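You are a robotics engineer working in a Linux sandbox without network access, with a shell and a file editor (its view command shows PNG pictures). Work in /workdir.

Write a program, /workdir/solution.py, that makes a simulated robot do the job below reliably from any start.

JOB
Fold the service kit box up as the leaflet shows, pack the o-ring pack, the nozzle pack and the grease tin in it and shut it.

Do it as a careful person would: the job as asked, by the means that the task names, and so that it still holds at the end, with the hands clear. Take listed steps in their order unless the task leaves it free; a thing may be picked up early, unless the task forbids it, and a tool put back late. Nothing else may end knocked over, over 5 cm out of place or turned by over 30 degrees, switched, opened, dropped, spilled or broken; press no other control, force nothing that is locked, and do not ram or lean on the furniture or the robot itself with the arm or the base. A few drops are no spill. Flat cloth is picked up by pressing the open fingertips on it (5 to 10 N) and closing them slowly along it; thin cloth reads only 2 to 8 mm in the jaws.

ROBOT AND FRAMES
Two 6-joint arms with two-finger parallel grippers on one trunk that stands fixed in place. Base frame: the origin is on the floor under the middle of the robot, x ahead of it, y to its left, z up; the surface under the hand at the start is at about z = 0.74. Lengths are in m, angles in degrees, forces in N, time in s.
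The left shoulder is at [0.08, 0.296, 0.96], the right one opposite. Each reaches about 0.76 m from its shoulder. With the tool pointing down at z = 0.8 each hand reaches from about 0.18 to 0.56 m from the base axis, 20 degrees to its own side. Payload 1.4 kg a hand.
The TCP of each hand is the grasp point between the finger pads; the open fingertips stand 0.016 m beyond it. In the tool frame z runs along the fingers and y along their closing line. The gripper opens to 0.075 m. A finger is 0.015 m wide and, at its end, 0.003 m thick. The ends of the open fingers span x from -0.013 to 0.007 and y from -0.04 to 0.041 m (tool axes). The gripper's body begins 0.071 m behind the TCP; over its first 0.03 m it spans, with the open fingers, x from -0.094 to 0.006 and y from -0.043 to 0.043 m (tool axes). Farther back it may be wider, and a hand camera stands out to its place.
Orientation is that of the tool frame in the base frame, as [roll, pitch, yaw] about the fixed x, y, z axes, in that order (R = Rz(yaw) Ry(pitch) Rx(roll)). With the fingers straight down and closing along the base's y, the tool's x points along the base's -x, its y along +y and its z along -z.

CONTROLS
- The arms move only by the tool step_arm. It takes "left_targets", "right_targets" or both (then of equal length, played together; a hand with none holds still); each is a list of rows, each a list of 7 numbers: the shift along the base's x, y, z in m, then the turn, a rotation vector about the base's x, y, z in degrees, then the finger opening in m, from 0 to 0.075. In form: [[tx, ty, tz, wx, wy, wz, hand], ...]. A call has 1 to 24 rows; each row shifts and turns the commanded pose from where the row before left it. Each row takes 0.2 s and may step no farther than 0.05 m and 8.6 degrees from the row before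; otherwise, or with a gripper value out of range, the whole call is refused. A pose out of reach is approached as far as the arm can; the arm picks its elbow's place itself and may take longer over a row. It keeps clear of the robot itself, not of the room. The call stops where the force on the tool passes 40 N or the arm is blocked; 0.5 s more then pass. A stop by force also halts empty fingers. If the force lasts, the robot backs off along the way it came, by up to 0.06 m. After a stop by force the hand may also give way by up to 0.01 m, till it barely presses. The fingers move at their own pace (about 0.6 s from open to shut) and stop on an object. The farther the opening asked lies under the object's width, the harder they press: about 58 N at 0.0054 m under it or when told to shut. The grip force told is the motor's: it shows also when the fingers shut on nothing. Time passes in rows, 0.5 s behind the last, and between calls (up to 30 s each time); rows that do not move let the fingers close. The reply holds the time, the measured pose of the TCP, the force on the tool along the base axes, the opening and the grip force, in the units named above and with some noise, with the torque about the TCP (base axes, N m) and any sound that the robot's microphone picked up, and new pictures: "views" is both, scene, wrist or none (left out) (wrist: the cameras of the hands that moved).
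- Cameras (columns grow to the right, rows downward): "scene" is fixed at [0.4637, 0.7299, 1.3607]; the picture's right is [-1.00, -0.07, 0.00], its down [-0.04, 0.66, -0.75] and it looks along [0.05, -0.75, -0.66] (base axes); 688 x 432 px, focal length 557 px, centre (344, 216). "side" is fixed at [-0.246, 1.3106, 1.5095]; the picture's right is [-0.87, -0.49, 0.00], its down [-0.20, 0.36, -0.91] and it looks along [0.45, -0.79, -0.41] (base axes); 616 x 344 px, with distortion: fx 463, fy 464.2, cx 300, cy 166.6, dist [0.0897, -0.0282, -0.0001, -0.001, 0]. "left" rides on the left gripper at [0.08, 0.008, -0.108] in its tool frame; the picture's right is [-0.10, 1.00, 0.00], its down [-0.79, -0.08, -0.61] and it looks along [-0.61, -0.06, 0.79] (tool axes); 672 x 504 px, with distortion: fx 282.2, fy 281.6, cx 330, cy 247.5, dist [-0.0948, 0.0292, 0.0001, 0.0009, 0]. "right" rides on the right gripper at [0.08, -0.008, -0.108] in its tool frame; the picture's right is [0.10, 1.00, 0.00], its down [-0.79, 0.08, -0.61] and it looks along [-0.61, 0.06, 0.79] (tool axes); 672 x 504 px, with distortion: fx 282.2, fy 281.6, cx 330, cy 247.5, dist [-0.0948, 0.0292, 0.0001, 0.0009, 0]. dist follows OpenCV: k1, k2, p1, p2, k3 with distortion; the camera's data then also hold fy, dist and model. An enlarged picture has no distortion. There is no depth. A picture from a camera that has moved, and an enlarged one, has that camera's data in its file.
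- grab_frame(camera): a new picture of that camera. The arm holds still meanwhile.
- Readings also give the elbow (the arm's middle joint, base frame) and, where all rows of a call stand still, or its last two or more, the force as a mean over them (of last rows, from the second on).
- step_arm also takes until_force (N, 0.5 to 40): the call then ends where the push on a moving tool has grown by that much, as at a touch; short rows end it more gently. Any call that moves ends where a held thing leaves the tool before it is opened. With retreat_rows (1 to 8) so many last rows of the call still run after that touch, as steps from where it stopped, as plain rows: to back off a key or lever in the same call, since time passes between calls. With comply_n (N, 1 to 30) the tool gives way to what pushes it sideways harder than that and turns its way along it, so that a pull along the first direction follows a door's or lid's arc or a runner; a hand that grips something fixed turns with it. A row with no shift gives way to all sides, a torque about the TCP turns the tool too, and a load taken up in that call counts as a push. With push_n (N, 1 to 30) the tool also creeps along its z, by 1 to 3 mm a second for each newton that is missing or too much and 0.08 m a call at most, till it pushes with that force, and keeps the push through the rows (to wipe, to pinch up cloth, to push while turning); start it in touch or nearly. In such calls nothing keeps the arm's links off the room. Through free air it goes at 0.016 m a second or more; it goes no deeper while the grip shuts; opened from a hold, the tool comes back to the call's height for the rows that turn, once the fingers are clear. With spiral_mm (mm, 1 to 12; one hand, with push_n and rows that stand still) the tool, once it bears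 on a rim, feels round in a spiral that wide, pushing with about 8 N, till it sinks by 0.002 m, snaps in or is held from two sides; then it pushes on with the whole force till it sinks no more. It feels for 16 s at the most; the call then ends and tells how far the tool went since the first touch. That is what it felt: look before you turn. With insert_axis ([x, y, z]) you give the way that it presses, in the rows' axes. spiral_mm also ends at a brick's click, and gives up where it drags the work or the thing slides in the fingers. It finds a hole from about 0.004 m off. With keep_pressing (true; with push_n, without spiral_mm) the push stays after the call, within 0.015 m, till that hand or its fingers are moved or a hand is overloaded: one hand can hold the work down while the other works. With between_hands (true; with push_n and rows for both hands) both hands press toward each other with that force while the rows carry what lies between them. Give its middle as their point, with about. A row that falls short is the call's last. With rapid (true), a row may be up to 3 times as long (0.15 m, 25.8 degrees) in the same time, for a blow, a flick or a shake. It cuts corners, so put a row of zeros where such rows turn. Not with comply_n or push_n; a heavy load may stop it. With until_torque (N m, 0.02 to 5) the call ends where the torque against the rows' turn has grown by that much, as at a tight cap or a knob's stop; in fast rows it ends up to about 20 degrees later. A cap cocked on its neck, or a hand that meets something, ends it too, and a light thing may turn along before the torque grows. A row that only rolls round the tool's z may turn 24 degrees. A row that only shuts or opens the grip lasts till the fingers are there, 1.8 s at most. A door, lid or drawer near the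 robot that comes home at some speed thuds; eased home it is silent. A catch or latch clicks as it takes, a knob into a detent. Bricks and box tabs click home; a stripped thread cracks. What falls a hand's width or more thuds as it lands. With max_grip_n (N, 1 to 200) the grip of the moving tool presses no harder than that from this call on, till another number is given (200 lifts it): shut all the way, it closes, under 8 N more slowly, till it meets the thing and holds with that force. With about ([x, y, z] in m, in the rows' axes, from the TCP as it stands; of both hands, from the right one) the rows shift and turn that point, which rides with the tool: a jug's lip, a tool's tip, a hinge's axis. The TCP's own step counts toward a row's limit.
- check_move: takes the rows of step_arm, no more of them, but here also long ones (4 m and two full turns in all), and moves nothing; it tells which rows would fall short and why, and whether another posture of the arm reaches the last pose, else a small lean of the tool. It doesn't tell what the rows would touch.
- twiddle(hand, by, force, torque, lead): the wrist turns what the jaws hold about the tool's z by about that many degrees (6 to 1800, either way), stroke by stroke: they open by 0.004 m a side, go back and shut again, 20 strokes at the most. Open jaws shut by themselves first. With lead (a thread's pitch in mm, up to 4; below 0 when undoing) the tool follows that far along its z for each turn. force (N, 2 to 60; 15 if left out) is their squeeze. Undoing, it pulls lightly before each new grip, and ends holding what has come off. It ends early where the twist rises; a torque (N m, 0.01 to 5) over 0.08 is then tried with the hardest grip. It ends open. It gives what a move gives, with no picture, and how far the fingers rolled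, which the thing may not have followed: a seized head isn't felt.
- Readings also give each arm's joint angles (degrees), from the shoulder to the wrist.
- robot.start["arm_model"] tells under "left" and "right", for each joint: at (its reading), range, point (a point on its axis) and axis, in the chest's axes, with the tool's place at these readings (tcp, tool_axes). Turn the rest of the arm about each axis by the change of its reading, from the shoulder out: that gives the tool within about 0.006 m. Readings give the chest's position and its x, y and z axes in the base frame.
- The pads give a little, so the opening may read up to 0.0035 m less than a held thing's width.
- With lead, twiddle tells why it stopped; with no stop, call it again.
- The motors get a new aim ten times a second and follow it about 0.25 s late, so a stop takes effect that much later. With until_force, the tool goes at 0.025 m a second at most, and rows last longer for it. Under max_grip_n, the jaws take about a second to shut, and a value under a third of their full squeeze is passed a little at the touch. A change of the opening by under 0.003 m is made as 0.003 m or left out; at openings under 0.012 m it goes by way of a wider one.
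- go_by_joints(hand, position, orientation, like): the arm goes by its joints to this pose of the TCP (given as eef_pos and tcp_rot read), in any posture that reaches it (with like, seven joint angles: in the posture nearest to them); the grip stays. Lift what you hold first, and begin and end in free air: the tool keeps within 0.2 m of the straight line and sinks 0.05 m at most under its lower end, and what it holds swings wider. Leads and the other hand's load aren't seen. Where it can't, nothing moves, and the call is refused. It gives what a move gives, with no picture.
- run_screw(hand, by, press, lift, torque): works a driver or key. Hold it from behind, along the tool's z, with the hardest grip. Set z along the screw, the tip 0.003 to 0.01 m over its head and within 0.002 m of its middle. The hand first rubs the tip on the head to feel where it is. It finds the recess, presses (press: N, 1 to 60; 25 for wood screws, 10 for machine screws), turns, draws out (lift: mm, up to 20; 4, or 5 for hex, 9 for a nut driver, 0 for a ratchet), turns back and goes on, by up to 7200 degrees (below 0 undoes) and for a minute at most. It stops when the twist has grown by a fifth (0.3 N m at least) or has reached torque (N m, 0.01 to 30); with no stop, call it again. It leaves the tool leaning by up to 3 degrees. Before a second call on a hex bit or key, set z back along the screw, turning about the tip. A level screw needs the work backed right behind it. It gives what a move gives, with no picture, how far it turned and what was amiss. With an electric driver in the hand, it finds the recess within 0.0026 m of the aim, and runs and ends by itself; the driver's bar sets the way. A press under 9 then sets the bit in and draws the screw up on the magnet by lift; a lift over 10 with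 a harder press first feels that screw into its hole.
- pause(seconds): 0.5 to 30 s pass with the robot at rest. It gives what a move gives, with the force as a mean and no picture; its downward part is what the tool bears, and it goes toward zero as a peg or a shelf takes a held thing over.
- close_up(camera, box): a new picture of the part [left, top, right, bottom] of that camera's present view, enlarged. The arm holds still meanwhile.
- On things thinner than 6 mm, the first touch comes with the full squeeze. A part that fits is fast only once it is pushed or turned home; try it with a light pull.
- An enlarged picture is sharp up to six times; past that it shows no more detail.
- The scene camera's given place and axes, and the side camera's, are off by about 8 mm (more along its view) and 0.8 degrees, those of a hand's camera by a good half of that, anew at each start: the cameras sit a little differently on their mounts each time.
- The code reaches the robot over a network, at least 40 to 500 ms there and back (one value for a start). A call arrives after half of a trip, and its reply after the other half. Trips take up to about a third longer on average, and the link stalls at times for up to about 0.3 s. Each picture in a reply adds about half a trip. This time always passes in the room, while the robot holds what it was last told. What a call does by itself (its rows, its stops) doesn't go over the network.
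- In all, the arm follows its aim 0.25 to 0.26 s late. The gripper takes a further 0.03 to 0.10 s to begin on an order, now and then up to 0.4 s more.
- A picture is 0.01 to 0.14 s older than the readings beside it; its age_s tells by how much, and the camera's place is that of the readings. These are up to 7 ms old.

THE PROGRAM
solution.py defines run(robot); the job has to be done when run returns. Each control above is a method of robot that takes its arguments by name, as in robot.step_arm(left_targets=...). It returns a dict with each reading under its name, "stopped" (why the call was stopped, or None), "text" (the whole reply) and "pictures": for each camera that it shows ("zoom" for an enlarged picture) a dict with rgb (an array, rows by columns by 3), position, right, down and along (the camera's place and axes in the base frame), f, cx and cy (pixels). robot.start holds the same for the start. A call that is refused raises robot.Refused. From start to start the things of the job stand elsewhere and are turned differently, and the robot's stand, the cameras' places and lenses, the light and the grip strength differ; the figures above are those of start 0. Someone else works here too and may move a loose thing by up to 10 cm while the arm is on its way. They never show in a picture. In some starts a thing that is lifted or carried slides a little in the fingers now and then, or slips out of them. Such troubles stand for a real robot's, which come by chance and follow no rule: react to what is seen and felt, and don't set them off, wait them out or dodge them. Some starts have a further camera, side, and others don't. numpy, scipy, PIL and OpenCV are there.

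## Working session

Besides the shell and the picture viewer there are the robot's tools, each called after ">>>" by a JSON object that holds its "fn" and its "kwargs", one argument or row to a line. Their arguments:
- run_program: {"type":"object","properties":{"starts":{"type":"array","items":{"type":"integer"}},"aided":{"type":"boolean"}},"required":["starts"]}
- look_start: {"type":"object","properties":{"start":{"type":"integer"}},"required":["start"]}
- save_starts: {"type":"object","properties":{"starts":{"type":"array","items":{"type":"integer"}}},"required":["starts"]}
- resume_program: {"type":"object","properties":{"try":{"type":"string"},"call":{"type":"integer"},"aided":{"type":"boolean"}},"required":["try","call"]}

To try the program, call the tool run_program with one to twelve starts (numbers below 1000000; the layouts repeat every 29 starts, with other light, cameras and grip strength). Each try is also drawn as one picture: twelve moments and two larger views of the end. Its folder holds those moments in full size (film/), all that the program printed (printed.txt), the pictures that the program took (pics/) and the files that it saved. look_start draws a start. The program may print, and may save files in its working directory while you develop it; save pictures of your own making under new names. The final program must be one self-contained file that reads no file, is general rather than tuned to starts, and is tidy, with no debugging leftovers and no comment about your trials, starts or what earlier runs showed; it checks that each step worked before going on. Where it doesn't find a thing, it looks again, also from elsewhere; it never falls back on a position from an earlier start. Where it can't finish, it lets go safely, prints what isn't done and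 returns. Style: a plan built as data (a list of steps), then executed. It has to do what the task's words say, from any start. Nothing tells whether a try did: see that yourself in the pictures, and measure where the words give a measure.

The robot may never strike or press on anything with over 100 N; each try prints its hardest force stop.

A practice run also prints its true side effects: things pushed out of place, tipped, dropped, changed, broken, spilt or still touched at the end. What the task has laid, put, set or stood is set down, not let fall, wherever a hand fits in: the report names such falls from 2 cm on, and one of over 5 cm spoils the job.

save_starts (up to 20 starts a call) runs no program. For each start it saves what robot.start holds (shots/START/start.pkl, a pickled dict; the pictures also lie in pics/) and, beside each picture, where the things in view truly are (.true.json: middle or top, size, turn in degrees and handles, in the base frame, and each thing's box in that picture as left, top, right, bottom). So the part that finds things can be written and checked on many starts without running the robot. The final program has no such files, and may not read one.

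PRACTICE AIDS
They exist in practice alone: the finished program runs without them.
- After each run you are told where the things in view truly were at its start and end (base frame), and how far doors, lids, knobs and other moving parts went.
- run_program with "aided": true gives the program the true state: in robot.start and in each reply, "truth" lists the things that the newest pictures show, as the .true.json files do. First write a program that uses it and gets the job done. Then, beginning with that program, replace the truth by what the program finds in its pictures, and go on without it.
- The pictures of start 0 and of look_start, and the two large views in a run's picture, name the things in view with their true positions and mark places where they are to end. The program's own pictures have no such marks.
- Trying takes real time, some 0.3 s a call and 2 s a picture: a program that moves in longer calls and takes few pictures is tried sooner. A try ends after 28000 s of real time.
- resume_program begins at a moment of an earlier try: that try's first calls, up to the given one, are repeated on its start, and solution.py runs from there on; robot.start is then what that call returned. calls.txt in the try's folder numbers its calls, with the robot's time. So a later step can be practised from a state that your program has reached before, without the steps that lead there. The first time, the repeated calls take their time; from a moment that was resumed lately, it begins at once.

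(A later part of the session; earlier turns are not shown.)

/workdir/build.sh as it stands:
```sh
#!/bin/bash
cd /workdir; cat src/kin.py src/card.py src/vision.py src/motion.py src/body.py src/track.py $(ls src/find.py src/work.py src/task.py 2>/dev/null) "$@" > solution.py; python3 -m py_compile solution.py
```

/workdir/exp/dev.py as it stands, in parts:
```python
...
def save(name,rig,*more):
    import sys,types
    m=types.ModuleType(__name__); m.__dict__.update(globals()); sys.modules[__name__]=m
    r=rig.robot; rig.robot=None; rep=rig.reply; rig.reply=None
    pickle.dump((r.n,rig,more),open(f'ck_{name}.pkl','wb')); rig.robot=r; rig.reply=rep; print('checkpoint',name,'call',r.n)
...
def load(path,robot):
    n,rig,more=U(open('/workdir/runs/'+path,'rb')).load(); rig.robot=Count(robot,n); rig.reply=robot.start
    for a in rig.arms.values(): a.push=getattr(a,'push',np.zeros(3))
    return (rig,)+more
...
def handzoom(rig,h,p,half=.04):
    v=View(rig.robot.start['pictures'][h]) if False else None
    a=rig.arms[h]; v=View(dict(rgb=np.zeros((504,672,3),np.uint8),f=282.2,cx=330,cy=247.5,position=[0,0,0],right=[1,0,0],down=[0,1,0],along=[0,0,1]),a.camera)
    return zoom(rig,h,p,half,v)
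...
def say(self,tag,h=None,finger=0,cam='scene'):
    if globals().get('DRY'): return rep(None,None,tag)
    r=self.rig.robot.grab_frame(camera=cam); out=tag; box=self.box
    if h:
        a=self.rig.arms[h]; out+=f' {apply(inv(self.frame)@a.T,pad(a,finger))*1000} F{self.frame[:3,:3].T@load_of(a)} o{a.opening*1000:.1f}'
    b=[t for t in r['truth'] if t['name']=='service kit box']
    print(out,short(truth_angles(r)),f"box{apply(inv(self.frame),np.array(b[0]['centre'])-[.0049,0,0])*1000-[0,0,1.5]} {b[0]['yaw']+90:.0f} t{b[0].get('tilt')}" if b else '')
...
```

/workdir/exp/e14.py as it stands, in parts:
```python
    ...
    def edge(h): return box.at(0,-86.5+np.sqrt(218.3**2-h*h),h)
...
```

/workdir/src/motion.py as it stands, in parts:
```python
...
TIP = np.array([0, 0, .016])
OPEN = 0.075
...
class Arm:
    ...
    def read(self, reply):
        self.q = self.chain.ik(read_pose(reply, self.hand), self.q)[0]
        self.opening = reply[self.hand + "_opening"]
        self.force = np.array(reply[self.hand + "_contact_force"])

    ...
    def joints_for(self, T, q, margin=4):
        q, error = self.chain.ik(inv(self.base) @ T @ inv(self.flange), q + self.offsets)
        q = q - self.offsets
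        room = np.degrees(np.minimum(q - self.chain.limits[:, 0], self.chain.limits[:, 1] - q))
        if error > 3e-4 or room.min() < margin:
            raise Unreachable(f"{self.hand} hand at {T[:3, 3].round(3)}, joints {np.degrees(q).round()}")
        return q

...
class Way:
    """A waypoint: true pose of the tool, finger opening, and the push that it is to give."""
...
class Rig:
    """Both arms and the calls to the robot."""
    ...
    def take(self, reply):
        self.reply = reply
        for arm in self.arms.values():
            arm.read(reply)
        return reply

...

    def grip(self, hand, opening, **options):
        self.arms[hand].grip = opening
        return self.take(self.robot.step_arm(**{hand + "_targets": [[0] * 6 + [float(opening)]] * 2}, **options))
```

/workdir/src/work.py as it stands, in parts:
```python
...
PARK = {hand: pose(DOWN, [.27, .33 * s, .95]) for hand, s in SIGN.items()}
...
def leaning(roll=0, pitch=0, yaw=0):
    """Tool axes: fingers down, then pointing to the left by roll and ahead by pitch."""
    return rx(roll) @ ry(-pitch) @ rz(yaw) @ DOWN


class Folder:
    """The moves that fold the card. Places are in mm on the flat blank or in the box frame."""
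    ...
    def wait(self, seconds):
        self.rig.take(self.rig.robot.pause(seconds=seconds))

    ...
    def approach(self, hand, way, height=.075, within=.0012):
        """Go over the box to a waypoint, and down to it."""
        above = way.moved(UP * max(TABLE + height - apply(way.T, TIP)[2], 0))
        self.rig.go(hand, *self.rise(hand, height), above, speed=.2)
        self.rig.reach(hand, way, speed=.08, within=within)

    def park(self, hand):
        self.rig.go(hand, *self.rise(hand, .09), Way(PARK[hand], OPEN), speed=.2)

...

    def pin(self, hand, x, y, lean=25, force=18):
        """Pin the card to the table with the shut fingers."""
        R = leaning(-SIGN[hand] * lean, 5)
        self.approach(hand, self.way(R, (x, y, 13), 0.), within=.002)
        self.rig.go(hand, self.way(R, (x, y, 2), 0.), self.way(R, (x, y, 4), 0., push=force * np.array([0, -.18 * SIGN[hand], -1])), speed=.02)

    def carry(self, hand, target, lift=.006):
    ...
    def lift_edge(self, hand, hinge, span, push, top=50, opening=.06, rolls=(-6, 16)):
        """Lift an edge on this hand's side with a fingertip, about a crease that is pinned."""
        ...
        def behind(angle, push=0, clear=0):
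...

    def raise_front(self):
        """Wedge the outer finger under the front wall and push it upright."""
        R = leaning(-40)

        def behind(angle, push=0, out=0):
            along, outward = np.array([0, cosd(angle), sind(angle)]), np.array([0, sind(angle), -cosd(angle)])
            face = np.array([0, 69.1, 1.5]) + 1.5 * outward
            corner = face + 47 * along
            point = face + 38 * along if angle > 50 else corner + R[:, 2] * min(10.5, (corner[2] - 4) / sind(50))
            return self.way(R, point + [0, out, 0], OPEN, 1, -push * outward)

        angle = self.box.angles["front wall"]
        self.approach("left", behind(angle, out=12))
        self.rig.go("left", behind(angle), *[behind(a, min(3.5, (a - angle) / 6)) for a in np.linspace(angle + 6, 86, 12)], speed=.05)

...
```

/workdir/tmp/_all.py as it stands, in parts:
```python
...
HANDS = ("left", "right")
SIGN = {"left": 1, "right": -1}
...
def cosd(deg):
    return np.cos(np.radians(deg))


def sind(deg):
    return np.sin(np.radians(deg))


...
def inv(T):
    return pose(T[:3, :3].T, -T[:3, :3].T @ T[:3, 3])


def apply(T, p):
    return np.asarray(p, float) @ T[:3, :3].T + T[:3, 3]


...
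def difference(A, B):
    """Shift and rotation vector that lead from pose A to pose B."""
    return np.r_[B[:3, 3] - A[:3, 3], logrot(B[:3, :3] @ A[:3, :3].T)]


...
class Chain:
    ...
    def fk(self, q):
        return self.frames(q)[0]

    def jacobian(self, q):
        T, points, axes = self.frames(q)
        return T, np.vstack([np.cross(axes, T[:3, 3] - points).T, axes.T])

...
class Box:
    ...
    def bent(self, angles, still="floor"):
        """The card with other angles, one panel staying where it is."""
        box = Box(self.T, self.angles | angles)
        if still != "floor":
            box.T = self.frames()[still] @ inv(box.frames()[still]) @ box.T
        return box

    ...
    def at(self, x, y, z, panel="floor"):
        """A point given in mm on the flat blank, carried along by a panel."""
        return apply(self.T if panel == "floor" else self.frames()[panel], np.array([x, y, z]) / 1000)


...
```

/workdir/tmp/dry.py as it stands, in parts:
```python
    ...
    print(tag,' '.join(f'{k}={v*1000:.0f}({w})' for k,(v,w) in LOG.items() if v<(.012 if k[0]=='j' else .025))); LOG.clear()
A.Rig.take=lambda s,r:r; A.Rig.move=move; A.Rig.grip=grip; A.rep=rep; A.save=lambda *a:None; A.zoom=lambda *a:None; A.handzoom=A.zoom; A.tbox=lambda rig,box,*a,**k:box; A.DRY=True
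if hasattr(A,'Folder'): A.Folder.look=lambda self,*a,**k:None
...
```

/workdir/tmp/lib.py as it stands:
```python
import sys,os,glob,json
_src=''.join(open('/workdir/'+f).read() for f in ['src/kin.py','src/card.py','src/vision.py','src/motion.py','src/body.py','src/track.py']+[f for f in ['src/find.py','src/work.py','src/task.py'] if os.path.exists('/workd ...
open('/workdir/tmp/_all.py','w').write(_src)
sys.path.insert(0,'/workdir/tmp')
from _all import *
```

```bash
cd /workdir; python3 - <<'E'
s=open('src/motion.py').read()
s=s.replace('''    def grip(self, hand, opening, **options):''','''    def follow(self, hand, ways, speed=.04, within=.0015, most=(6, 6, 10)):
        """Go through waypoints against a load, pushing harder where the tool falls behind."""
        arm, more = self.arms[hand], np.zeros(3)
        for way in ways:
            for _ in range(3):
                self.go(hand, Way(way.T, way.opening, way.push + more), speed=speed)
                error = apply(way.T, TIP) - apply(arm.T, TIP)
                J = arm.chain.jacobian(arm.q)[1][:3]
                more = np.clip(more + .7 * np.linalg.solve(J / arm.STIFFNESS @ J.T, error), np.negative(most), most)
                if np.linalg.norm(error) < within:
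                    break

    def grip(self, hand, opening, **options):''')
open('src/motion.py','w').write(s)
s=open('src/work.py').read()
a=s.index("    def raise_front(self):"); 
s=s[:a]+'''    def behind_front(self, angle, push=0, out=0):
        """The outer finger under or behind the front wall, the inner one high over the flap."""
        R = leaning(np.interp(angle, (40, 85), (-40, -50)))
        along, outward = np.array([0, cosd(angle), sind(angle)]), np.array([0, sind(angle), -cosd(angle)])
        face = np.array([0, 69.1, 1.5]) + 1.5 * outward
        corner = face + 47 * along
        point = face + 39 * along if angle > 50 else corner + R[:, 2] * min(10.5, (corner[2] - 4) / sind(50))
        return self.way(R, point + [0, out, 0], OPEN, 1, -push * outward)

    def raise_front(self):
        """Wedge the outer finger under the front wall and push it upright."""
        angle = self.box.angles["front wall"]
        self.approach("left", self.behind_front(angle, out=12))
        self.rig.go("left", *[self.behind_front(a, min(3.5, (a - angle) / 6)) for a in np.linspace(angle, 88, 13)], speed=.05)

    def over_front(self, angle, front=89):
        """The outer finger behind the upright front wall, the inner one on the inner wall."""
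        top = min(angle, 90)
        frames = self.box.bent({"front wall": front, "wall top": top, "inner wall": angle - top}).frames()
        inner = apply(inv(self.frame) @ frames["inner wall"], (-.152, 0, 0)) * 1000
        height = min(inner[2], 40)
        across = np.array([0, 70.6 + height * cosd(front), height]) - inner
        R = leaning(np.degrees(np.arctan2(across[2], across[1])))
        push = 0, np.interp(angle, (60, 95), (-3.5, -.5)), -np.interp(angle, (60, 90, 105, 180), (0, 4, 8, 6))
        return self.way(R, inner, np.linalg.norm(across) / 1000, -1, push)
'''
open('src/work.py','w').write(s)
E
cat > exp/e29.py <<'E'
def run(robot):
    rig,box=load('041_start2/ck_rolled.pkl',robot); f=Folder(rig,box)
    f.pin('right',0,-25,35)
    f.raise_front(); f.say('raised','left',1)
    rig.go('left',f.over_front(48),speed=.03); f.say('over','left',1)
    _go=rig.go
    def go(h,w,**k):
        r=_go(h,w,**k); f.say(f'  push{w.push} want{apply(inv(f.frame)@w.T,TIP+[0,w.opening/2,0])*1000} o{w.opening*1000:.0f}','left',1); return r
    rig.go=go
    rig.follow('left',[f.over_front(t) for t in (55,70,85,95,105,115,130,145,160,172)],.03)
    del rig.go
    rig.grip('left',0.); f.say('pinched','left',1); handzoom(rig,'left',f.box.at(-60,-50,20),.06)
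    save('pinched',rig,f.box)
E
./build.sh exp/dev.py exp/e29.py; cd tmp; python3 dry.py exp/e29.py
```

```text
raised 
over 
  push[ 0.1 -3.5  0. ] want[ 0.  71.3 40. ] o43 
  push[ 0.1 -2.6 -1.3] want[ 0.  71.3 40. ] o42 
  push[ 0.  -1.4 -3.3] want[ 0.  71.3 40. ] o41 
  push[ 0.  -0.5 -5.3] want[ 0.  71.3 40. ] o40 
  push[ 0.  -0.5 -8. ] want[ 0.  71.3 40. ] o39 
  push[ 0.  -0.5 -7.7] want[-0.  71.2 35.2] o37 
  push[ 0.  -0.5 -7.3] want[-0.  71.1 28.1] o33 
  push[ 0.  -0.5 -6.9] want[-0.  71.  22.2] o27 
  push[ 0.  -0.5 -6.5] want[-0.  70.9 18. ] o20 
  push[ 0.  -0.5 -6.2] want[-0.  70.9 16. ] o14 
pinched 
end 
time 35.400000000000006
```

>>> {"fn": "resume_program", "kwargs": {
  "try": "041_start2",
  "call": 330,
  "aided": true
}}

```text
start 2: the program ran to its end; ended at 799 s after 76 calls; force stops 0; side effects: kit mailer is still touched; kit mailer front is still touched; kit mailer inner is still touched; picture: runs/045_start2/film.png
truly, at the start (base frame, m): service kit box middle [0.372, -0.001, 0.741], turned -94.0 degrees; o-ring pack middle [0.488, 0.232, 0.749], turned -163.0 degrees; service kit box inside top [0.374, -0.001, 0.743], turned -94.0 degrees; nozzle pack middle [0.469, -0.18, 0.749], turned 25.0 degrees; grease tin middle [0.334, -0.26, 0.749], turned -130.0 degrees; service kit box right front ear middle [0.27, -0.103, 0.741], turned to -0.0 degrees (shut 90.0, open 0.0); service kit box left front ear middle [0.286, 0.115, 0.741], turned to -0.0 degrees (shut 90.0, open 0.0); service kit box right side middle [0.364, -0.11, 0.741], turned to 0.0 degrees (shut 90.0, open 0.0); service kit box left side middle [0.38, 0.108, 0.741], turned to 0.0 degrees (shut 90.0, open 0.0); service kit box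 front wall middle [0.281, 0.006, 0.741], turned to -0.0 degrees (shut 90.0, open 0.0); service kit box wall top middle [0.255, 0.008, 0.741], turned to -0.0 degrees (shut 90.0, open 0.0); service kit box inner wall middle [0.23, 0.01, 0.741], turned to 0.0 degrees (shut 90.0, open 0.0); service kit box left back ear middle [0.471, 0.101, 0.741], turned to 0.0 degrees (shut 90.0, open 0.0); service kit box right back ear middle [0.455, -0.116, 0.741], turned to 0.0 degrees (shut 90.0, open 0.0); service kit box back wall middle [0.464, -0.008, 0.741], turned to -0.0 degrees (shut 90.0, open 0.0); service kit box left lid wing middle [0.56, 0.084, 0.741], turned to 0.0 degrees (shut 90.0, open 0.0)
truly, at the end (base frame, m): service kit box middle [0.382, 0.054, 0.741], turned -178.0 degrees; o-ring pack middle [0.501, 0.298, 0.749], turned 180.0 degrees; service kit box inside top [0.382, 0.053, 0.743], turned -178.0 degrees; nozzle pack middle [0.443, -0.3, 0.749], turned 0.0 degrees; grease tin middle [0.317, -0.298, 0.749], turned -130.0 degrees; service kit box inner wall middle [0.38, 0.111, 0.766], turned to 91.1 degrees (shut 90.0, open 0.0); service kit box wall top middle [0.38, 0.119, 0.787], turned to 75.8 degrees (shut 90.0, open 0.0); service kit box front wall middle [0.38, 0.123, 0.764], turned to 90.6 degrees (shut 90.0, open 0.0); service kit box right front ear middle [0.321, 0.118, 0.765], turned to 90.7 degrees (shut 90.0, open 0.0); service kit box left front ear middle [0.438, 0.121, 0.765], turned to 90.7 degrees (shut 90.0, open 0.0); service kit box back wall middle [0.384, -0.038, 0.741], turned to 0.1 degrees (shut 90.0, open 0.0); service kit box right back ear middle [0.322, -0.014, 0.764], turned to 88.8 degrees (shut 90.0, open 0.0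); service kit box left back ear middle [0.445, -0.01, 0.764], turned to 88.6 degrees (shut 90.0, open 0.0); service kit box right side middle [0.295, 0.052, 0.764], turned to 88.7 degrees (shut 90.0, open 0.0); service kit box left side middle [0.469, 0.057, 0.764], turned to 88.7 degrees (shut 90.0, open 0.0); service kit box lid middle [0.386, -0.124, 0.742], turned to 0.0 degrees (shut 90.0, open 0.0)
truly, parts that move: service kit box right front ear turns from 90 (shut) to 0 (open) degrees: -0 at the start, -0 to 97.2 on the way, 90.7 at the end; service kit box left front ear turns from 90 (shut) to 0 (open) degrees: -0 at the start, -0 to 93.8 on the way, 90.7 at the end; service kit box right side turns from 90 (shut) to 0 (open) degrees: 0 at the start, 0 to 91.3 on the way, 88.7 at the end; service kit box left side turns from 90 (shut) to 0 (open) degrees: 0 at the start, 0 to 90.4 on the way, 88.7 at the end; service kit box front wall turns from 90 (shut) to 0 (open) degrees: -0 at the start, -0 to 90.6 on the way, 90.6 at the end; service kit box wall top turns from 90 (shut) to 0 (open) degrees: -0 at the start, -0 to 98.9 on the way, 75.8 at the end; service kit box inner wall turns from 90 (shut) to 0 (open) degrees: 0 at the start, 0 to 91.1 on the way, 91.1 at the end; service kit box left back ear turns from 90 (shut) to 0 (open) degrees: 0 at the start, 0 to 90.3 on the way, 88.6 at the end
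  push[ 1.3  0.3 -4.5] want[-0.  71.1 28.1] o33 [-0.  70.9 31.6] F[ 0.7  0.3 -7.6] o32.9 WT=99 IW=20 FW=90 RFE=93 RBE=89 LFE=90 LBE=89 RS=91 LS=90 box[ 2.  -1.1 -0.5] -88 t0
  push[ 1.4  0.2 -5.7] want[-0.  71.1 28.1] o33 [-0.  70.9 31.2] F[ 0.8  0.2 -8.7] o32.9 WT=99 IW=20 FW=90 RFE=92 RBE=89 LFE=90 LBE=89 RS=91 LS=90 box[ 2.  -1.1 -0.5] -88 t0
  push[ 1.4  0.  -6.5] want[-0.  71.  22.2] o27 [ 0.5 71.1 19.5] F[ 0.6  0.2 -6.4] o25.5 WT=99 IW=49 FW=91 RFE=92 LFE=90 RBE=89 LBE=89 RS=91 LS=90 box[ 2.  -1.1 -0.5] -88 t0
  push[ 1.3 -0.  -5.5] want[-0.  71.  22.2] o27 [ 1.6 70.9 16.1] F[ 0.2  0.4 -3.6] o26.2 IW=51 FW=90 WT=99 RFE=91 LFE=90 RBE=89 LBE=89 RS=91 LS=90 box[ 2.  -1.1 -0.5] -88 t0
  push[ 1.   0.1 -3.3] want[-0.  71.  22.2] o27 [ 1.6 71.4 16.6] F[-0.   0.4 -1.4] o26.5 IW=51 FW=90 WT=98 RFE=91 LFE=90 RBE=89 LBE=89 RS=91 LS=90 box[ 2.  -1.1 -0.5] -88 t0
  call 388 ['stopped in row 2 (left hand): the held thing left the tool; the commanded pose is now the ']
  call 389 ['stopped in row 2 (left hand): the held thing left the tool; the commanded pose is now the ']
  call 390 ['stopped in row 2 (left hand): the held thing left the tool; the commanded pose is now the ']
  call 391 ['stopped in row 2 (left hand): the held thing left the tool; the commanded pose is now the ']
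  push[ 0.6  0.2 -0.8] want[-0.  70.9 18. ] o20 [ 2.6 70.5 20.5] F[ 0.3  0.  -2. ] o20.9 WT=96 IW=60 FW=89 LFE=90 RFE=90 RBE=89 LBE=89 RS=90 LS=90 box[ 2.  -1.1 -0.5] -88 t0
  push[ 0.4  0.1 -1.6] want[-0.  70.9 18. ] o20 [ 2.5 70.5 19.6] F[ 0.1  0.  -2.6] o20.9 WT=97 IW=60 FW=89 LFE=90 RFE=90 RBE=89 LBE=89 RS=90 LS=90 box[ 2.  -1.1 -0.5] -88 t0
  push[ 0.2  0.  -2.1] want[-0.  70.9 18. ] o20 [ 1.8 70.8 18.9] F[ 0.  -0.  -2.6] o20.9 IW=61 WT=97 FW=89 LFE=90 RFE=90 RBE=89 LBE=89 RS=90 LS=90 box[ 2.  -1.1 -0.5] -88 t0
  push[ 0.1 -0.  -2.1] want[-0.  70.9 16. ] o14 [ 2.4 70.5 18. ] F[ 0.   0.  -2.8] o17.0 IW=79 WT=85 FW=89 RFE=90 LFE=90 RBE=89 LBE=89 RS=89 LS=89 box[ 2.  -1.1 -0.5] -88 t0
  push[-0.1  0.1 -2.7] want[-0.  70.9 16. ] o14 [ 2.  70.4 17.9] F[-0.1  0.2 -3.4] o17.0 IW=79 WT=85 FW=89 RFE=90 LFE=90 RBE=89 LBE=89 RS=89 LS=89 box[ 2.  -1.1 -0.5] -88 t0
  push[-0.2  0.2 -3.3] want[-0.  70.9 16. ] o14 [ 1.9 70.5 17.8] F[-0.1  0.3 -3.7] o17.0 IW=79 WT=85 FW=89 RFE=90 LFE=90 RBE=89 LBE=89 RS=89 LS=89 box[ 2.  -1.1 -0.5] -88 t0
pinched [ 1.8 69.7 17.8] F[-0.2  0.3 -3.9] o15.4 IW=90 WT=76 FW=91 RFE=91 LFE=91 RBE=89 LBE=89 RS=89 LS=89 box[ 2.  -1.1 -0.5] -88 t0
checkpoint pinched call 406
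```

```bash
cd /workdir; head -22 runs/045_start2/printed.txt | cut -c1-190; cat > exp/e32.py <<'E'
def run(robot):
    rig,box=load('045_start2/ck_pinched.pkl',robot); f=Folder(rig,box)
    print(robot.start['left_grip_force'])
    def at(z,op,push=0,roll=0): return f.way(leaning(roll),(0,71,z),op,1,(0,0,-push))
    for z in (9,6,6,6):
        op=rig.arms['left'].opening+.008
        rig.grip('left',op); 
        rig.go('left',at(z,op,1),speed=.02); f.say('loose','left',1)
        rig.grip('left',0.); f.say(f'grip {rig.reply["left_grip_force"]}','left',1)
    handzoom(rig,'left',f.box.at(-60,-50,10),.04)
    rig.grip('left',.04); f.say('open','left',1)
    save('locked',rig,f.box)
E
./build.sh exp/dev.py exp/e32.py
```

```text
raised [-1.2 75.9 36.4] F[-0.7 -4.   0.7] o75.0 WT=63 FW=79 RBE=89 LBE=89 RFE=94 LFE=94 RS=83 LS=88 box[ 2.  -0.1 -0.5] -88 t0
over [-2.8 70.9 39.6] F[-0.4 -3.1 -0.3] o44.4 WT=63 FW=87 RBE=89 RFE=94 LBE=89 LFE=94 RS=83 LS=88 box[ 2.  -0.1 -0.5] -88 t0
  push[ 0.1 -3.5  0. ] want[ 0.  71.3 40. ] o43 [-2.2 70.  39.4] F[-0.9 -2.5 -0.3] o44.4 WT=63 FW=90 RBE=89 RFE=97 LFE=94 LBE=89 RS=83 LS=88 box[ 2.  -0.1 -0.5] -88 t0
  push[ 0.3 -3.   0.2] want[ 0.  71.3 40. ] o43 [-2.8 70.5 39.1] F[-0.5 -2.1 -0. ] o44.4 WT=63 FW=88 RBE=89 RFE=94 LFE=94 LBE=89 RS=83 LS=88 box[ 2.  -0.1 -0.5] -88 t0
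  push[ 0.6 -2.5  0.5] want[ 0.  71.3 40. ] o43 [-2.1 71.4 39.1] F[ 0.4 -2.3  0.4] o44.2 WT=63 FW=87 RBE=89 RFE=94 LFE=94 LBE=89 RS=83 LS=88 box[ 2.  -0.1 -0.5] -88 t0
  push[ 0.8 -1.5 -0.7] want[ 0.  71.3 40. ] o42 [-1.3 70.4 40.8] F[ 0.1 -1.5 -1.8] o41.2 WT=68 FW=89 RBE=89 RFE=97 LFE=94 LBE=89 RS=84 LS=88 box[ 2.  -1.1 -0.5] -88 t0
  push[ 0.9 -0.2 -2.9] want[ 0.  71.3 40. ] o41 [-0.8 72.  37.4] F[ 0.1  0.1 -2.9] o41.2 WT=84 IW=4 FW=89 RBE=89 RFE=97 LFE=92 LBE=89 RS=88 LS=88 box[ 2.  -1.1 -0.5] -88 t0
  push[ 0.9 -0.  -2. ] want[ 0.  71.3 40. ] o41 [-0.9 72.8 37.8] F[ 0.2  0.1 -2.1] o41.2 WT=85 IW=4 FW=88 RBE=89 RFE=96 LFE=91 LBE=89 RS=88 LS=88 box[ 2.  -1.1 -0.5] -88 t0
  push[ 0.9  0.  -1.3] want[ 0.  71.3 40. ] o41 [-0.8 72.9 37.9] F[ 0.2  0.1 -1.6] o41.2 WT=85 IW=4 FW=88 RBE=89 RFE=95 LFE=91 LBE=89 RS=88 LS=88 box[ 2.  -1.1 -0.5] -88 t0
  push[ 0.8  0.8 -2.7] want[ 0.  71.3 40. ] o40 [-0.8 74.2 38.4] F[ 0.2  0.7 -3.5] o41.2 WT=92 IW=5 FW=87 RBE=89 RFE=94 LFE=90 LBE=89 RS=90 LS=89 box[ 2.  -1.1 -0.5] -88 t0
  push[ 0.8  0.6 -2.3] want[ 0.  71.3 40. ] o40 [-0.7 75.  38.2] F[ 0.1  0.3 -3.1] o41.2 WT=93 IW=5 FW=87 RBE=89 RFE=94 LFE=90 LBE=89 RS=90 LS=89 box[ 2.  -1.1 -0.5] -88 t0
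  push[ 0.8  0.3 -2. ] want[ 0.  71.3 40. ] o40 [-0.9 73.5 38.5] F[ 0.3  0.2 -2.4] o40.9 WT=93 IW=5 FW=87 RBE=89 RFE=94 LFE=90 LBE=89 RS=90 LS=89 box[ 2.  -1.1 -0.5] -88 t0
  push[ 0.8  0.1 -4.3] want[ 0.  71.3 40. ] o39 [-0.7 70.8 36.6] F[ 0.   0.7 -4.3] o38.2 WT=97 IW=9 FW=90 RFE=95 RBE=89 LFE=93 LBE=89 RS=91 LS=90 box[ 2.  -1.1 -0.5] -88 t0
  push[ 0.8  0.3 -3.1] want[ 0.  71.3 40. ] o39 [-1.  71.2 36.9] F[ 0.2  0.8 -3. ] o38.2 WT=97 IW=9 FW=90 RFE=95 RBE=89 LFE=93 LBE=89 RS=91 LS=90 box[ 2.  -1.1 -0.5] -88 t0
  push[ 0.9  0.5 -2.1] want[ 0.  71.3 40. ] o39 [-0.6 71.6 37.9] F[ 0.5  0.7 -1.9] o38.2 WT=97 IW=8 FW=90 RBE=89 RFE=95 LFE=92 LBE=89 RS=91 LS=90 box[ 2.  -1.1 -0.5] -88 t0
  push[ 0.9  0.5 -1.1] want[-0.  71.2 35.2] o37 [-0.6 70.7 37.9] F[ 0.4  0.7 -3.7] o38.2 WT=97 IW=8 FW=90 RBE=89 RFE=94 LFE=92 LBE=89 RS=91 LS=90 box[ 2.  -1.1 -0.5] -88 t0
  push[ 1.   0.5 -2. ] want[-0.  71.2 35.2] o37 [-0.3 71.5 37.5] F[ 0.4  0.7 -4.7] o38.2 WT=97 IW=8 FW=90 RBE=89 RFE=94 LFE=92 LBE=89 RS=91 LS=90 box[ 2.  -1.1 -0.5] -88 t0
  push[ 1.1  0.5 -2.9] want[-0.  71.2 35.2] o37 [-0.5 71.1 36.9] F[ 0.7  0.7 -4.9] o38.2 WT=98 IW=8 FW=90 RFE=94 RBE=89 LFE=92 LBE=89 RS=91 LS=90 box[ 2.  -1.1 -0.5] -88 t0
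  push[ 1.2  0.5 -3.1] want[-0.  71.1 28.1] o33 [-0.  70.9 31.9] F[ 0.7  0.4 -6.3] o32.9 WT=98 IW=20 FW=90 RFE=93 RBE=89 LFE=91 LBE=89 RS=91 LS=90 box[ 2.  -1.1 -0.5] -88 t0
  push[ 1.3  0.3 -4.5] want[-0.  71.1 28.1] o33 [-0.  70.9 31.6] F[ 0.7  0.3 -7.6] o32.9 WT=99 IW=20 FW=90 RFE=93 RBE=89 LFE=90 LBE=89 RS=91 LS=90 box[ 2.  -1.1 -0.5] -88 t0
  push[ 1.4  0.2 -5.7] want[-0.  71.1 28.1] o33 [-0.  70.9 31.2] F[ 0.8  0.2 -8.7] o32.9 WT=99 IW=20 FW=90 RFE=92 RBE=89 LFE=90 LBE=89 RS=91 LS=90 box[ 2.  -1.1 -0.5] -88 t0
  push[ 1.4  0.  -6.5] want[-0.  71.  22.2] o27 [ 0.5 71.1 19.5] F[ 0.6  0.2 -6.4] o25.5 WT=99 IW=49 FW=91 RFE=92 LFE=90 RBE=89 LBE=89 RS=91 LS=90 box[ 2.  -1.1 -0.5] -88 t0
```

>>> {"fn": "resume_program", "kwargs": {
  "try": "045_start2",
  "call": 406,
  "aided": true
}}

```text
start 2: the program ran to its end; ended at 822 s after 23 calls; force stops 0; side effects: none; picture: runs/046_start2/film.png
truly, at the start (base frame, m): service kit box middle [0.372, -0.001, 0.741], turned -94.0 degrees; o-ring pack middle [0.488, 0.232, 0.749], turned -163.0 degrees; service kit box inside top [0.374, -0.001, 0.743], turned -94.0 degrees; nozzle pack middle [0.469, -0.18, 0.749], turned 25.0 degrees; grease tin middle [0.334, -0.26, 0.749], turned -130.0 degrees; service kit box right front ear middle [0.27, -0.103, 0.741], turned to -0.0 degrees (shut 90.0, open 0.0); service kit box left front ear middle [0.286, 0.115, 0.741], turned to -0.0 degrees (shut 90.0, open 0.0); service kit box right side middle [0.364, -0.11, 0.741], turned to 0.0 degrees (shut 90.0, open 0.0); service kit box left side middle [0.38, 0.108, 0.741], turned to 0.0 degrees (shut 90.0, open 0.0); service kit box front wall middle [0.281, 0.006, 0.741], turned to -0.0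 degrees (shut 90.0, open 0.0); service kit box wall top middle [0.255, 0.008, 0.741], turned to -0.0 degrees (shut 90.0, open 0.0); service kit box inner wall middle [0.23, 0.01, 0.741], turned to 0.0 degrees (shut 90.0, open 0.0); service kit box left back ear middle [0.471, 0.101, 0.741], turned to 0.0 degrees (shut 90.0, open 0.0); service kit box right back ear middle [0.455, -0.116, 0.741], turned to 0.0 degrees (shut 90.0, open 0.0); service kit box back wall middle [0.464, -0.008, 0.741], turned to -0.0 degrees (shut 90.0, open 0.0); service kit box left lid wing middle [0.56, 0.084, 0.741], turned to 0.0 degrees (shut 90.0, open 0.0)
truly, at the end (base frame, m): service kit box middle [0.383, 0.05, 0.742], turned -178.0 degrees; o-ring pack middle [0.501, 0.298, 0.749], turned 180.0 degrees; service kit box inside top [0.383, 0.048, 0.743], turned -178.0 degrees; nozzle pack middle [0.443, -0.3, 0.749], turned 0.0 degrees; grease tin middle [0.317, -0.298, 0.749], turned -130.0 degrees; service kit box front wall middle [0.381, 0.119, 0.764], turned to 89.4 degrees (shut 90.0, open 0.0); service kit box inner wall middle [0.381, 0.112, 0.765], turned to 96.4 degrees (shut 90.0, open 0.0); service kit box wall top middle [0.381, 0.116, 0.787], turned to 82.6 degrees (shut 90.0, open 0.0); service kit box right front ear middle [0.323, 0.114, 0.765], turned to 89.6 degrees (shut 90.0, open 0.0); service kit box left front ear middle [0.44, 0.117, 0.765], turned to 89.6 degrees (shut 90.0, open 0.0); service kit box back wall middle [0.386, -0.042, 0.742], turned to -0.2 degrees (shut 90.0, open 0.0); service kit box right back ear middle [0.323, -0.018, 0.765], turned to 88.6 degrees (shut 90.0, open 0.0); service kit box left back ear middle [0.447, -0.015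, 0.765], turned to 88.6 degrees (shut 90.0, open 0.0); service kit box right side middle [0.296, 0.047, 0.764], turned to 88.7 degrees (shut 90.0, open 0.0); service kit box left side middle [0.47, 0.052, 0.764], turned to 88.7 degrees (shut 90.0, open 0.0); service kit box lid middle [0.388, -0.128, 0.742], turned to 0.2 degrees (shut 90.0, open 0.0)
truly, parts that move: service kit box right front ear turns from 90 (shut) to 0 (open) degrees: -0 at the start, -0 to 97.2 on the way, 89.6 at the end; service kit box left front ear turns from 90 (shut) to 0 (open) degrees: -0 at the start, -0 to 93.8 on the way, 89.6 at the end; service kit box right side turns from 90 (shut) to 0 (open) degrees: 0 at the start, 0 to 91.3 on the way, 88.7 at the end; service kit box left side turns from 90 (shut) to 0 (open) degrees: 0 at the start, 0 to 90.4 on the way, 88.7 at the end; service kit box front wall turns from 90 (shut) to 0 (open) degrees: -0 at the start, -0 to 90.6 on the way, 89.4 at the end; service kit box wall top turns from 90 (shut) to 0 (open) degrees: -0 at the start, -0 to 98.9 on the way, 82.6 at the end; service kit box inner wall turns from 90 (shut) to 0 (open) degrees: 0 at the start, 0 to 108.4 on the way, 96.4 at the end; service kit box left back ear turns from 90 (shut) to 0 (open) degrees: 0 at the start, 0 to 90.3 on the way, 88.6 at the end
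57.1
loose [ 0.7 71.7  8.6] F[ 0.2 -0.3 -0.3] o23.0 IW=73 FW=88 WT=88 RFE=90 LFE=90 RBE=89 LBE=89 RS=89 LS=89 box[ 1.   1.  -0.5] -88 t0
grip 45.9 [ 1.6 61.   9.1] F[ 0.3  0.3 -0.2] o8.5 IW=108 FW=90 WT=72 RFE=90 LFE=90 RBE=89 LBE=89 RS=88 LS=88 box[ 1.7 -9.1  0.5] -89 t0
  call 412 ['heard: click, click']
loose [-0.4 71.   4.8] F[ 0.1  0.1 -0.2] o16.6 FW=90 IW=98 WT=80 RFE=90 LFE=90 RBE=89 LBE=89 RS=89 LS=89 box[ 2.8 -7.1  0.5] -89 t0
grip 57.2 [-0.1 67.3  4.5] F[-0.2  0.1 -0.4] o8.5 FW=90 IW=99 WT=81 RFE=90 LFE=90 RBE=89 LBE=89 RS=89 LS=89 box[ 2.8 -5.1  0.5] -89 t0
loose [-1.6 70.3  4.2] F[ 0.1  0.3 -0.2] o16.3 FW=89 IW=98 WT=81 RFE=90 LFE=90 RBE=89 LBE=89 RS=89 LS=89 box[ 2.8 -5.1  0.5] -89 t0
grip 56.6 [-1.7 66.   4.1] F[ 0.2  0.4 -0.1] o8.5 FW=90 IW=99 WT=82 RFE=90 LFE=90 RBE=89 LBE=89 RS=89 LS=89 box[ 2.8 -5.1  0.5] -89 t0
loose [ 0.1 70.3  5.4] F[ 0.2  0.1 -0.2] o16.3 FW=89 IW=97 WT=82 RFE=90 LFE=90 RBE=89 LBE=89 RS=89 LS=89 box[ 2.8 -5.1  0.5] -88 t0
grip 56.7 [ 0.5 66.2  5.5] F[ 0.2  0.1 -0.3] o8.5 FW=90 IW=98 WT=83 RFE=90 LFE=90 RBE=89 LBE=89 RS=89 LS=89 box[ 2.8 -5.1  0.5] -88 t0
open [ 0.7 82.3  5.7] F[ 0.2  0.  -0.4] o40.5 FW=89 IW=96 WT=83 RFE=90 LFE=90 RBE=89 LBE=89 RS=89 LS=89 box[ 2.8 -5.1  0.5] -88 t0
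checkpoint locked call 429
```

```bash
cd /workdir; grep -n -i "left the tool" -r runs/045_start2/calls.txt | head -3 | cut -c1-600; sed -n 386,393p runs/045_start2/calls.txt | cut -c1-400; grep -rhi "commanded pose is now" runs/*/printed.txt | cut -c1-300 | sort | uniq -c | sort -rn | head -5; cat src/kin.py | sed -n 60,124p
```

```text
386 782.2 s step_arm
387 782.3 s grab_frame
388 784.5 s step_arm
389 786.2 s step_arm
390 788.0 s step_arm
391 789.7 s step_arm
392 790.9 s step_arm
393 791.0 s grab_frame
      1   call 59 ['stopped in row 7 (right hand): the held thing left the tool; the commanded pose is now the']
      1   call 391 ['stopped in row 2 (left hand): the held thing left the tool; the commanded pose is now the ']
      1   call 390 ['stopped in row 2 (left hand): the held thing left the tool; the commanded pose is now the ']
      1   call 389 ['stopped in row 2 (left hand): the held thing left the tool; the commanded pose is now the ']
      1   call 388 ['stopped in row 2 (left hand): the held thing left the tool; the commanded pose is now the ']


def turn_about(point, axis, rad):
    R = rotvec(np.asarray(axis, float) * rad)
    return pose(R, point - R @ point)


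def unit(v):
    v = np.asarray(v, float)
    return v / np.linalg.norm(v)


def difference(A, B):
    """Shift and rotation vector that lead from pose A to pose B."""
    return np.r_[B[:3, 3] - A[:3, 3], logrot(B[:3, :3] @ A[:3, :3].T)]


def shifted(T, d):
    return pose(rotvec(d[3:]) @ T[:3, :3], T[:3, 3] + d[:3])


class Chain:
    """Kinematics of one arm, from the model that the robot reports."""

    REAL = [0, 1, 3, 4, 5, 6]

    def __init__(self, start, hand):
        m = start["arm_model"][hand]
        chest = pose(np.array(start["chest axes"]).T, start["chest position"])
        self.q0 = np.radians(np.array(m["at"])[self.REAL])
        self.limits = np.radians(np.array(m["range"])[self.REAL])
        self.points = apply(chest, np.array(m["point"])[self.REAL])
        self.axes = np.array([unit(chest[:3, :3] @ m["axis"][i]) for i in self.REAL])
        tool = Rotation.from_matrix(np.array(m["tool_axes"]).T).as_matrix()
        self.tool = chest @ pose(tool, m["tcp"])

    def frames(self, q):
        T, points, axes = np.eye(4), [], []
        for point, axis, dq in zip(self.points, self.axes, q - self.q0):
            points.append(apply(T, point))
            axes.append(T[:3, :3] @ axis)
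            T = T @ turn_about(point, axis, dq)
        return T @ self.tool, np.array(points), np.array(axes)

    def fk(self, q):
        return self.frames(q)[0]

    def jacobian(self, q):
        T, points, axes = self.frames(q)
        return T, np.vstack([np.cross(axes, T[:3, 3] - points).T, axes.T])

    def ik(self, goal, q):
        """Joint angles for a pose, and the error that is left (m, with 0.2 m a radian)."""
        weight = np.array([1, 1, 1, .2, .2, .2])
        q = np.array(q, float)
        for _ in range(60):
            T, J = self.jacobian(q)
            e = difference(T, goal) * weight
            if np.linalg.norm(e) < 1e-5:
                break
            J = J * weight[:, None]
            dq = np.linalg.solve(J.T @ J + 1e-5 * np.eye(6), J.T @ e)
            dq *= min(1, .3 / max(np.abs(dq).max(), 1e-9))
            q = np.clip(q + dq, self.limits[:, 0], self.limits[:, 1])
        return q, float(np.linalg.norm(e))
```

```bash
cd /workdir; python3 - <<'E'
s=open('src/work.py').read()
s=s.replace('''    def pin(self, hand, x, y, lean=25, force=18):
        """Pin the card to the table with the shut fingers."""
        R = leaning(-SIGN[hand] * lean, 5)
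        self.approach(hand, self.way(R, (x, y, 13), 0.), within=.002)
        self.rig.go(hand, self.way(R, (x, y, 2), 0.), self.way(R, (x, y, 4), 0., push=force * np.array([0, -.18 * SIGN[hand], -1])), speed=.02)
''','''    def pin(self, hand, x, y, lean=25, force=18, top=3):
        """Pin the card to the table with the shut fingers."""
        R = leaning(-SIGN[hand] * lean, 5)
        self.approach(hand, self.way(R, (x, y, top + 10), 0.), within=.002)
        self.rig.go(hand, self.way(R, (x, y, top - 1), 0.),
                    self.way(R, (x, y, top + 1), 0., push=force * np.array([0, -.18 * SIGN[hand], -1])), speed=.02)
''')
s+='''
    # The lid, which lies to the right.

    def behind_lid(self, lid, back=0, push=0, clear=0):
        """The outer finger under or behind the lid, the inner one clear of its edge."""
        R = leaning(30)
        F = inv(self.frame) @ self.box.bent({"lid": lid, "back wall": back}).frames()["lid"]
        point = apply(F, (np.interp(lid + back, (60, 110), (.262, .245)), 0, 0)) * 1000
        if lid + back < 60:
            point = apply(F, (.2804, 0, 0)) * 1000 + R[:, 2] * 18
        return self.way(R, point - clear * F[:3, 2], .06, -1, push * F[:3, 2])
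'''
open('src/work.py','w').write(s)
s=open('src/motion.py').read()
s=s.replace('''    def grip(self, hand, opening, **options):''','''    def reset(self, hand, T):
        """Command a pose outright, so that the aim is known again."""
        arm = self.arms[hand]
        arm.aim, arm.side, arm.push = arm.chain.fk(arm.joints_for(T, arm.q)), np.zeros(6), np.zeros(3)
        self.take(self.robot.go_by_joints(
            hand=hand, position=arm.aim[:3, 3].tolist(), like=self.reply[hand + "_joint angles"],
            orientation=Rotation.from_matrix(arm.aim[:3, :3]).as_euler("xyz", degrees=True).tolist()))

    def grip(self, hand, opening, **options):''')
open('src/motion.py','w').write(s)
s=open('exp/dev.py').read()
s=s.replace("l[:90]","l[:170]")
open('exp/dev.py','w').write(s)
s=open('tmp/dry.py').read()
s=s.replace("A.Rig.take=","A.Rig.reset=lambda s,h,T:None; A.Rig.take=")
open('tmp/dry.py','w').write(s)
E
cat > exp/e33.py <<'E'
def run(robot):
    rig,box=load('046_start2/ck_locked.pkl',robot); f=Folder(rig,box)
    for h in HANDS:
        f.park(h); print(h,difference(PARK[h],rig.arms[h].T)*1000); rig.reset(h,PARK[h]); print(h,difference(PARK[h],rig.arms[h].T)*1000)
    f.look('look'); save('tray',rig,f.box)
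    f.pin('left',-15,-100,15); f.say('pin','left')
    f.lift_edge('right',114,166.4,7); f.say('lifted')
    f.pin('left',0,66,35,15,48); f.say('pin','left'); f.look('look')
    a=f.box.angles['lid']
    f.approach('right',f.behind_lid(a,clear=10),within=.003)
    for lo,hi in ((a,60),(60,100),(100,139)):
        rig.go('right',*[f.behind_lid(t,0,1.6) for t in np.linspace(lo,hi,6)[1:]],speed=.08); f.say(f'lid{hi}','right',-1)
    for n,w in ((1,20),(2,30),(4,30)):
        rig.go('right',*[f.behind_lid(t,0,1.6) for t in (110,125,139)][2 if n==1 else 0:],speed=.08)
        for _ in range(n): f.wait(w)
        f.say(f'held {n*w}','right',-1)
        rig.go('right',*[f.behind_lid(t) for t in (125,110,95,80,70)],speed=.08); f.wait(3); f.say('rest')
    save('lid',rig,f.box)
E
./build.sh exp/dev.py exp/e33.py; cd tmp; python3 dry.py exp/e33.py
```

```text
left [-0.  0. -0. -0. -0. -0.]
left [-0.  0. -0. -0. -0. -0.]
right [-0. -0.  0. -0.  0. -0.]
right [-0. -0.  0. -0.  0. -0.]
pin 
in 
top arms=-4(wrist/b+)
lifted arms=7(wrist/b+)
pin 
lid60 table=20(rightb-)
lid100 
lid139 
held 20 
rest 
held 60 
rest 
held 120 
rest 
end 
time 74.00000000000004
```

```bash
cd /workdir; sed -i "s/f.pin('left',-15,-100,15)/f.pin('left',-15,-101,18)/; s/f.lift_edge('right',114,166.4,7)/f.lift_edge('right',114,166.4,7,38,.04,(-8,6))/" exp/e33.py; ./build.sh exp/dev.py exp/e33.py; cd tmp; python3 dry.py exp/e33.py | tail -n +5 | head -6
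```

```text
pin 
in 
top 
lifted 
pin 
lid60 table=20(rightb-)
```

>>> {"fn": "resume_program", "kwargs": {
  "try": "046_start2",
  "call": 429,
  "aided": true
}}

```text
start 2: the program ran to its end; ended at 1124 s after 57 calls; force stops 0; side effects: kit mailer roll is still touched; picture: runs/047_start2/film.png
truly, at the start (base frame, m): service kit box middle [0.372, -0.001, 0.741], turned -94.0 degrees; o-ring pack middle [0.488, 0.232, 0.749], turned -163.0 degrees; service kit box inside top [0.374, -0.001, 0.743], turned -94.0 degrees; nozzle pack middle [0.469, -0.18, 0.749], turned 25.0 degrees; grease tin middle [0.334, -0.26, 0.749], turned -130.0 degrees; service kit box right front ear middle [0.27, -0.103, 0.741], turned to -0.0 degrees (shut 90.0, open 0.0); service kit box left front ear middle [0.286, 0.115, 0.741], turned to -0.0 degrees (shut 90.0, open 0.0); service kit box right side middle [0.364, -0.11, 0.741], turned to 0.0 degrees (shut 90.0, open 0.0); service kit box left side middle [0.38, 0.108, 0.741], turned to 0.0 degrees (shut 90.0, open 0.0); service kit box front wall middle [0.281, 0.006, 0.741], turned to -0.0 degrees (shut 90.0, open 0.0); service kit box wall top middle [0.255, 0.008, 0.741], turned to -0.0 degrees (shut 90.0, open 0.0); service kit box inner wall middle [0.23, 0.01, 0.741], turned to 0.0 degrees (shut 90.0, open 0.0); service kit box left back ear middle [0.471, 0.101, 0.741], turned to 0.0 degrees (shut 90.0, open 0.0); service kit box right back ear middle [0.455, -0.116, 0.741], turned to 0.0 degrees (shut 90.0, open 0.0); service kit box back wall middle [0.464, -0.008, 0.741], turned to -0.0 degrees (shut 90.0, open 0.0); service kit box left lid wing middle [0.56, 0.084, 0.741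], turned to 0.0 degrees (shut 90.0, open 0.0)
truly, at the end (base frame, m): service kit box middle [0.38, 0.05, 0.742], turned -178.0 degrees; o-ring pack middle [0.501, 0.298, 0.749], turned 180.0 degrees; service kit box inside top [0.38, 0.048, 0.743], turned -178.0 degrees; nozzle pack middle [0.443, -0.3, 0.749], turned 0.0 degrees; grease tin middle [0.317, -0.298, 0.749], turned -130.0 degrees; service kit box wall top middle [0.378, 0.116, 0.787], turned to 83.3 degrees (shut 90.0, open 0.0); service kit box front wall middle [0.378, 0.119, 0.764], turned to 89.4 degrees (shut 90.0, open 0.0); service kit box inner wall middle [0.378, 0.112, 0.765], turned to 95.7 degrees (shut 90.0, open 0.0); service kit box right front ear middle [0.32, 0.113, 0.765], turned to 89.7 degrees (shut 90.0, open 0.0); service kit box right side middle [0.293, 0.046, 0.764], turned to 88.8 degrees (shut 90.0, open 0.0); service kit box left side middle [0.467, 0.053, 0.764], turned to 88.8 degrees (shut 90.0, open 0.0); service kit box right back ear middle [0.321, -0.019, 0.765], turned to 88.3 degrees (shut 90.0, open 0.0); service kit box lid middle [0.387, -0.128, 0.752], turned to 9.6 degrees (shut 90.0, open 0.0); service kit box left back ear middle [0.444, -0.015, 0.765], turned to 88.4 degrees (shut 90.0, open 0.0); service kit box back wall middle [0.384, -0.042, 0.742], turned to -0.5 degrees (shut 90.0, open 0.0); service kit box lid flap middle [0.39, -0.209, 0.765], turned to 0.0 degrees (shut 90.0, open 0.0)
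truly, parts that move: service kit box right front ear turns from 90 (shut) to 0 (open) degrees: -0 at the start, -0 to 90.7 on the way, 89.7 at the end; service kit box left front ear turns from 90 (shut) to 0 (open) degrees: -0 at the start, -0 to -0 on the way, -0 at the end; service kit box right side turns from 90 (shut) to 0 (open) degrees: 0 at the start, 0 to 89 on the way, 88.8 at the end; service kit box left side turns from 90 (shut) to 0 (open) degrees: 0 at the start, 0 to 89 on the way, 88.8 at the end; service kit box front wall turns from 90 (shut) to 0 (open) degrees: -0 at the start, -0 to 90.6 on the way, 89.4 at the end; service kit box wall top turns from 90 (shut) to 0 (open) degrees: -0 at the start, -0 to 88.3 on the way, 83.3 at the end; service kit box inner wall turns from 90 (shut) to 0 (open) degrees: 0 at the start, 0 to 108.4 on the way, 95.7 at the end; service kit box left back ear turns from 90 (shut) to 0 (open) degrees: 0 at the start, 0 to 88.6 on the way, 88.4 at the end
left [  1.4   1.8   2.3   6.2 -12.    7.2]
left [  2.1   1.2   2.5   4.1 -15.    4.5]
right [ 33.8  40.6  51.8 222.  -72.5  26.8]
right [-4.6  8.  -0.9 41.7 46.5  3.5]
look box[378.1  50. ] -88.3 FW=89 WT=83 IW=96 LS=84 LFE=94 LBE=90 RS=89 RFE=90 RBE=89
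checkpoint tray call 434
pin [-18.2 -99.1   0.8] F[  0.1  -2.8 -17.3] o0.0 RBE=89 LBE=89 RS=89 LS=89 IW=96 WT=83 FW=89 box[ 0.   0.  -0.5] -88 t0
in [   0.5 -277.4    0.7] F[ 0.2  6.3 -1.9] o40.7 RBE=88 LBE=89 RS=89 LS=89 IW=96 WT=83 box[ 0.   0.  -0.5] -88 t0
top [   1.2 -244.4   99. ] F[-0.5  5.3 -2.6] o40.7 T=3 RBE=88 L=36 LBE=89 RS=89 LS=89 IW=96 WT=83 box[ 0.   0.  -0.5] -88 t0
lifted RBE=88 L=12 LBE=89 RS=89 LS=89 IW=96 WT=83 box[ 0.   0.  -0.5] -88 t0
pin [-3.7 66.8 46.9] F[  0.2  -2.4 -14.5] o0.0 WT=83 FW=89 IW=96 RFE=90 L=12 RS=89 LS=89 RBE=88 box[ 0.   0.  -0.5] -88 t0
look box[378.1  50. ] -88.3 FW=89 WT=83 IW=96 L=12 LS=89 LFE=94 LBE=90 RS=89 RFE=90 RBE=88
lid60 [  -0.6 -182.4  133.1] F[ 0.2  0.  -0. ] o60.3 WT=83 FW=90 IW=96 RFE=90 RS=89 LS=89 L=9 RBE=88 LBE=89 box[0.  0.  0.5] -88 t0
lid100 [ -1.9 -86.2 134.2] F[-0.1 -0.3 -0.1] o60.3 WT=83 FW=90 IW=96 RFE=90 RS=89 LS=89 RBE=88 LBE=89 L=9 box[0.  0.  0.5] -88 t0
lid139 [ -2.8 -15.3  83.3] F[-0.2 -0.3  0. ] o60.3 WT=83 FW=90 IW=96 RFE=90 RS=89 LS=89 RBE=88 LBE=89 L=9 box[0.  0.  0.5] -88 t0
held 20 [  2.8 -15.   90.3] F[-0.2  1.1 -1.4] o60.3 WT=83 FW=90 IW=96 RFE=90 RS=89 LS=89 LBE=89 RBE=88 L=9 box[-1.   0.   0.5] -88 t0
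rest WT=83 FW=89 IW=96 RFE=90 RS=89 LS=89 RBE=88 L=9 LBE=89 box[-1.   0.   0.5] -88 t0
held 60 [  0.9 -11.   83. ] F[ 0.1 -1.4  2.2] o60.3 WT=83 FW=89 IW=96 RFE=90 RS=89 LS=89 LBE=88 RBE=88 L=9 box[-2.   0.1  0.5] -88 t0
rest WT=83 FW=89 IW=96 RFE=90 RS=89 LS=89 RBE=88 L=9 LBE=88 box[-2.   0.1  0.5] -88 t0
held 120 [ 3.  -9.6 82.4] F[-0.1 -1.9  3.1] o60.3 WT=83 FW=89 IW=96 RFE=90 RS=89 LS=89 LBE=88 RBE=88 L=10 box[-3.   0.1  0.5] -88 t0
rest WT=83 FW=89 IW=96 RFE=90 RS=89 LS=89 RBE=88 L=10 LBE=88 box[-3.   0.1  0.5] -88 t0
checkpoint lid call 486
```

```bash
cd /workdir; python3 - <<'E'
s=open('src/work.py').read()
s=s.replace("push=0, clear=0):\n        \"\"\"The outer finger under or behind the lid","push=0, out=0):\n        \"\"\"The outer finger under or behind the lid")
s=s.replace("point - clear * F[:3, 2], .06, -1","point - [0, out, 0], .06, -1")
open('src/work.py','w').write(s)
E
cat > exp/e33.py <<'E'
def run(robot):
    rig,box=load('047_start2/ck_tray.pkl',robot); f=Folder(rig,box)
    f.pin('left',-15,-101,18); f.say('pin','left')
    f.lift_edge('right',114,166.4,7,38,.04,(-8,6)); f.say('lifted')
    f.pin('left',0,66,35,15,48); f.say('pin','left'); f.look('look')
    a=f.box.angles['lid']
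    f.approach('right',f.behind_lid(a,out=20),within=.003); rig.go('right',f.behind_lid(a),speed=.04)
    for lo,hi in ((a,60),(60,100),(100,139)):
        rig.go('right',*[f.behind_lid(t,0,1.6) for t in np.linspace(lo,hi,6)[1:]],speed=.08); f.say(f'lid{hi}','right',-1)
    for n,w in ((1,20),(2,30),(4,30)):
        rig.go('right',*[f.behind_lid(t,0,1.6) for t in (110,125,139)][2 if n==1 else 0:],speed=.08)
        for _ in range(n): f.wait(w)
        f.say(f'held {n*w}','right',-1)
        rig.go('right',*[f.behind_lid(t) for t in (125,110,95,80,70)],speed=.08); f.wait(3); f.say('rest')
    save('lid',rig,f.box)
E
./build.sh exp/dev.py exp/e33.py
```

```text
(no output)
```

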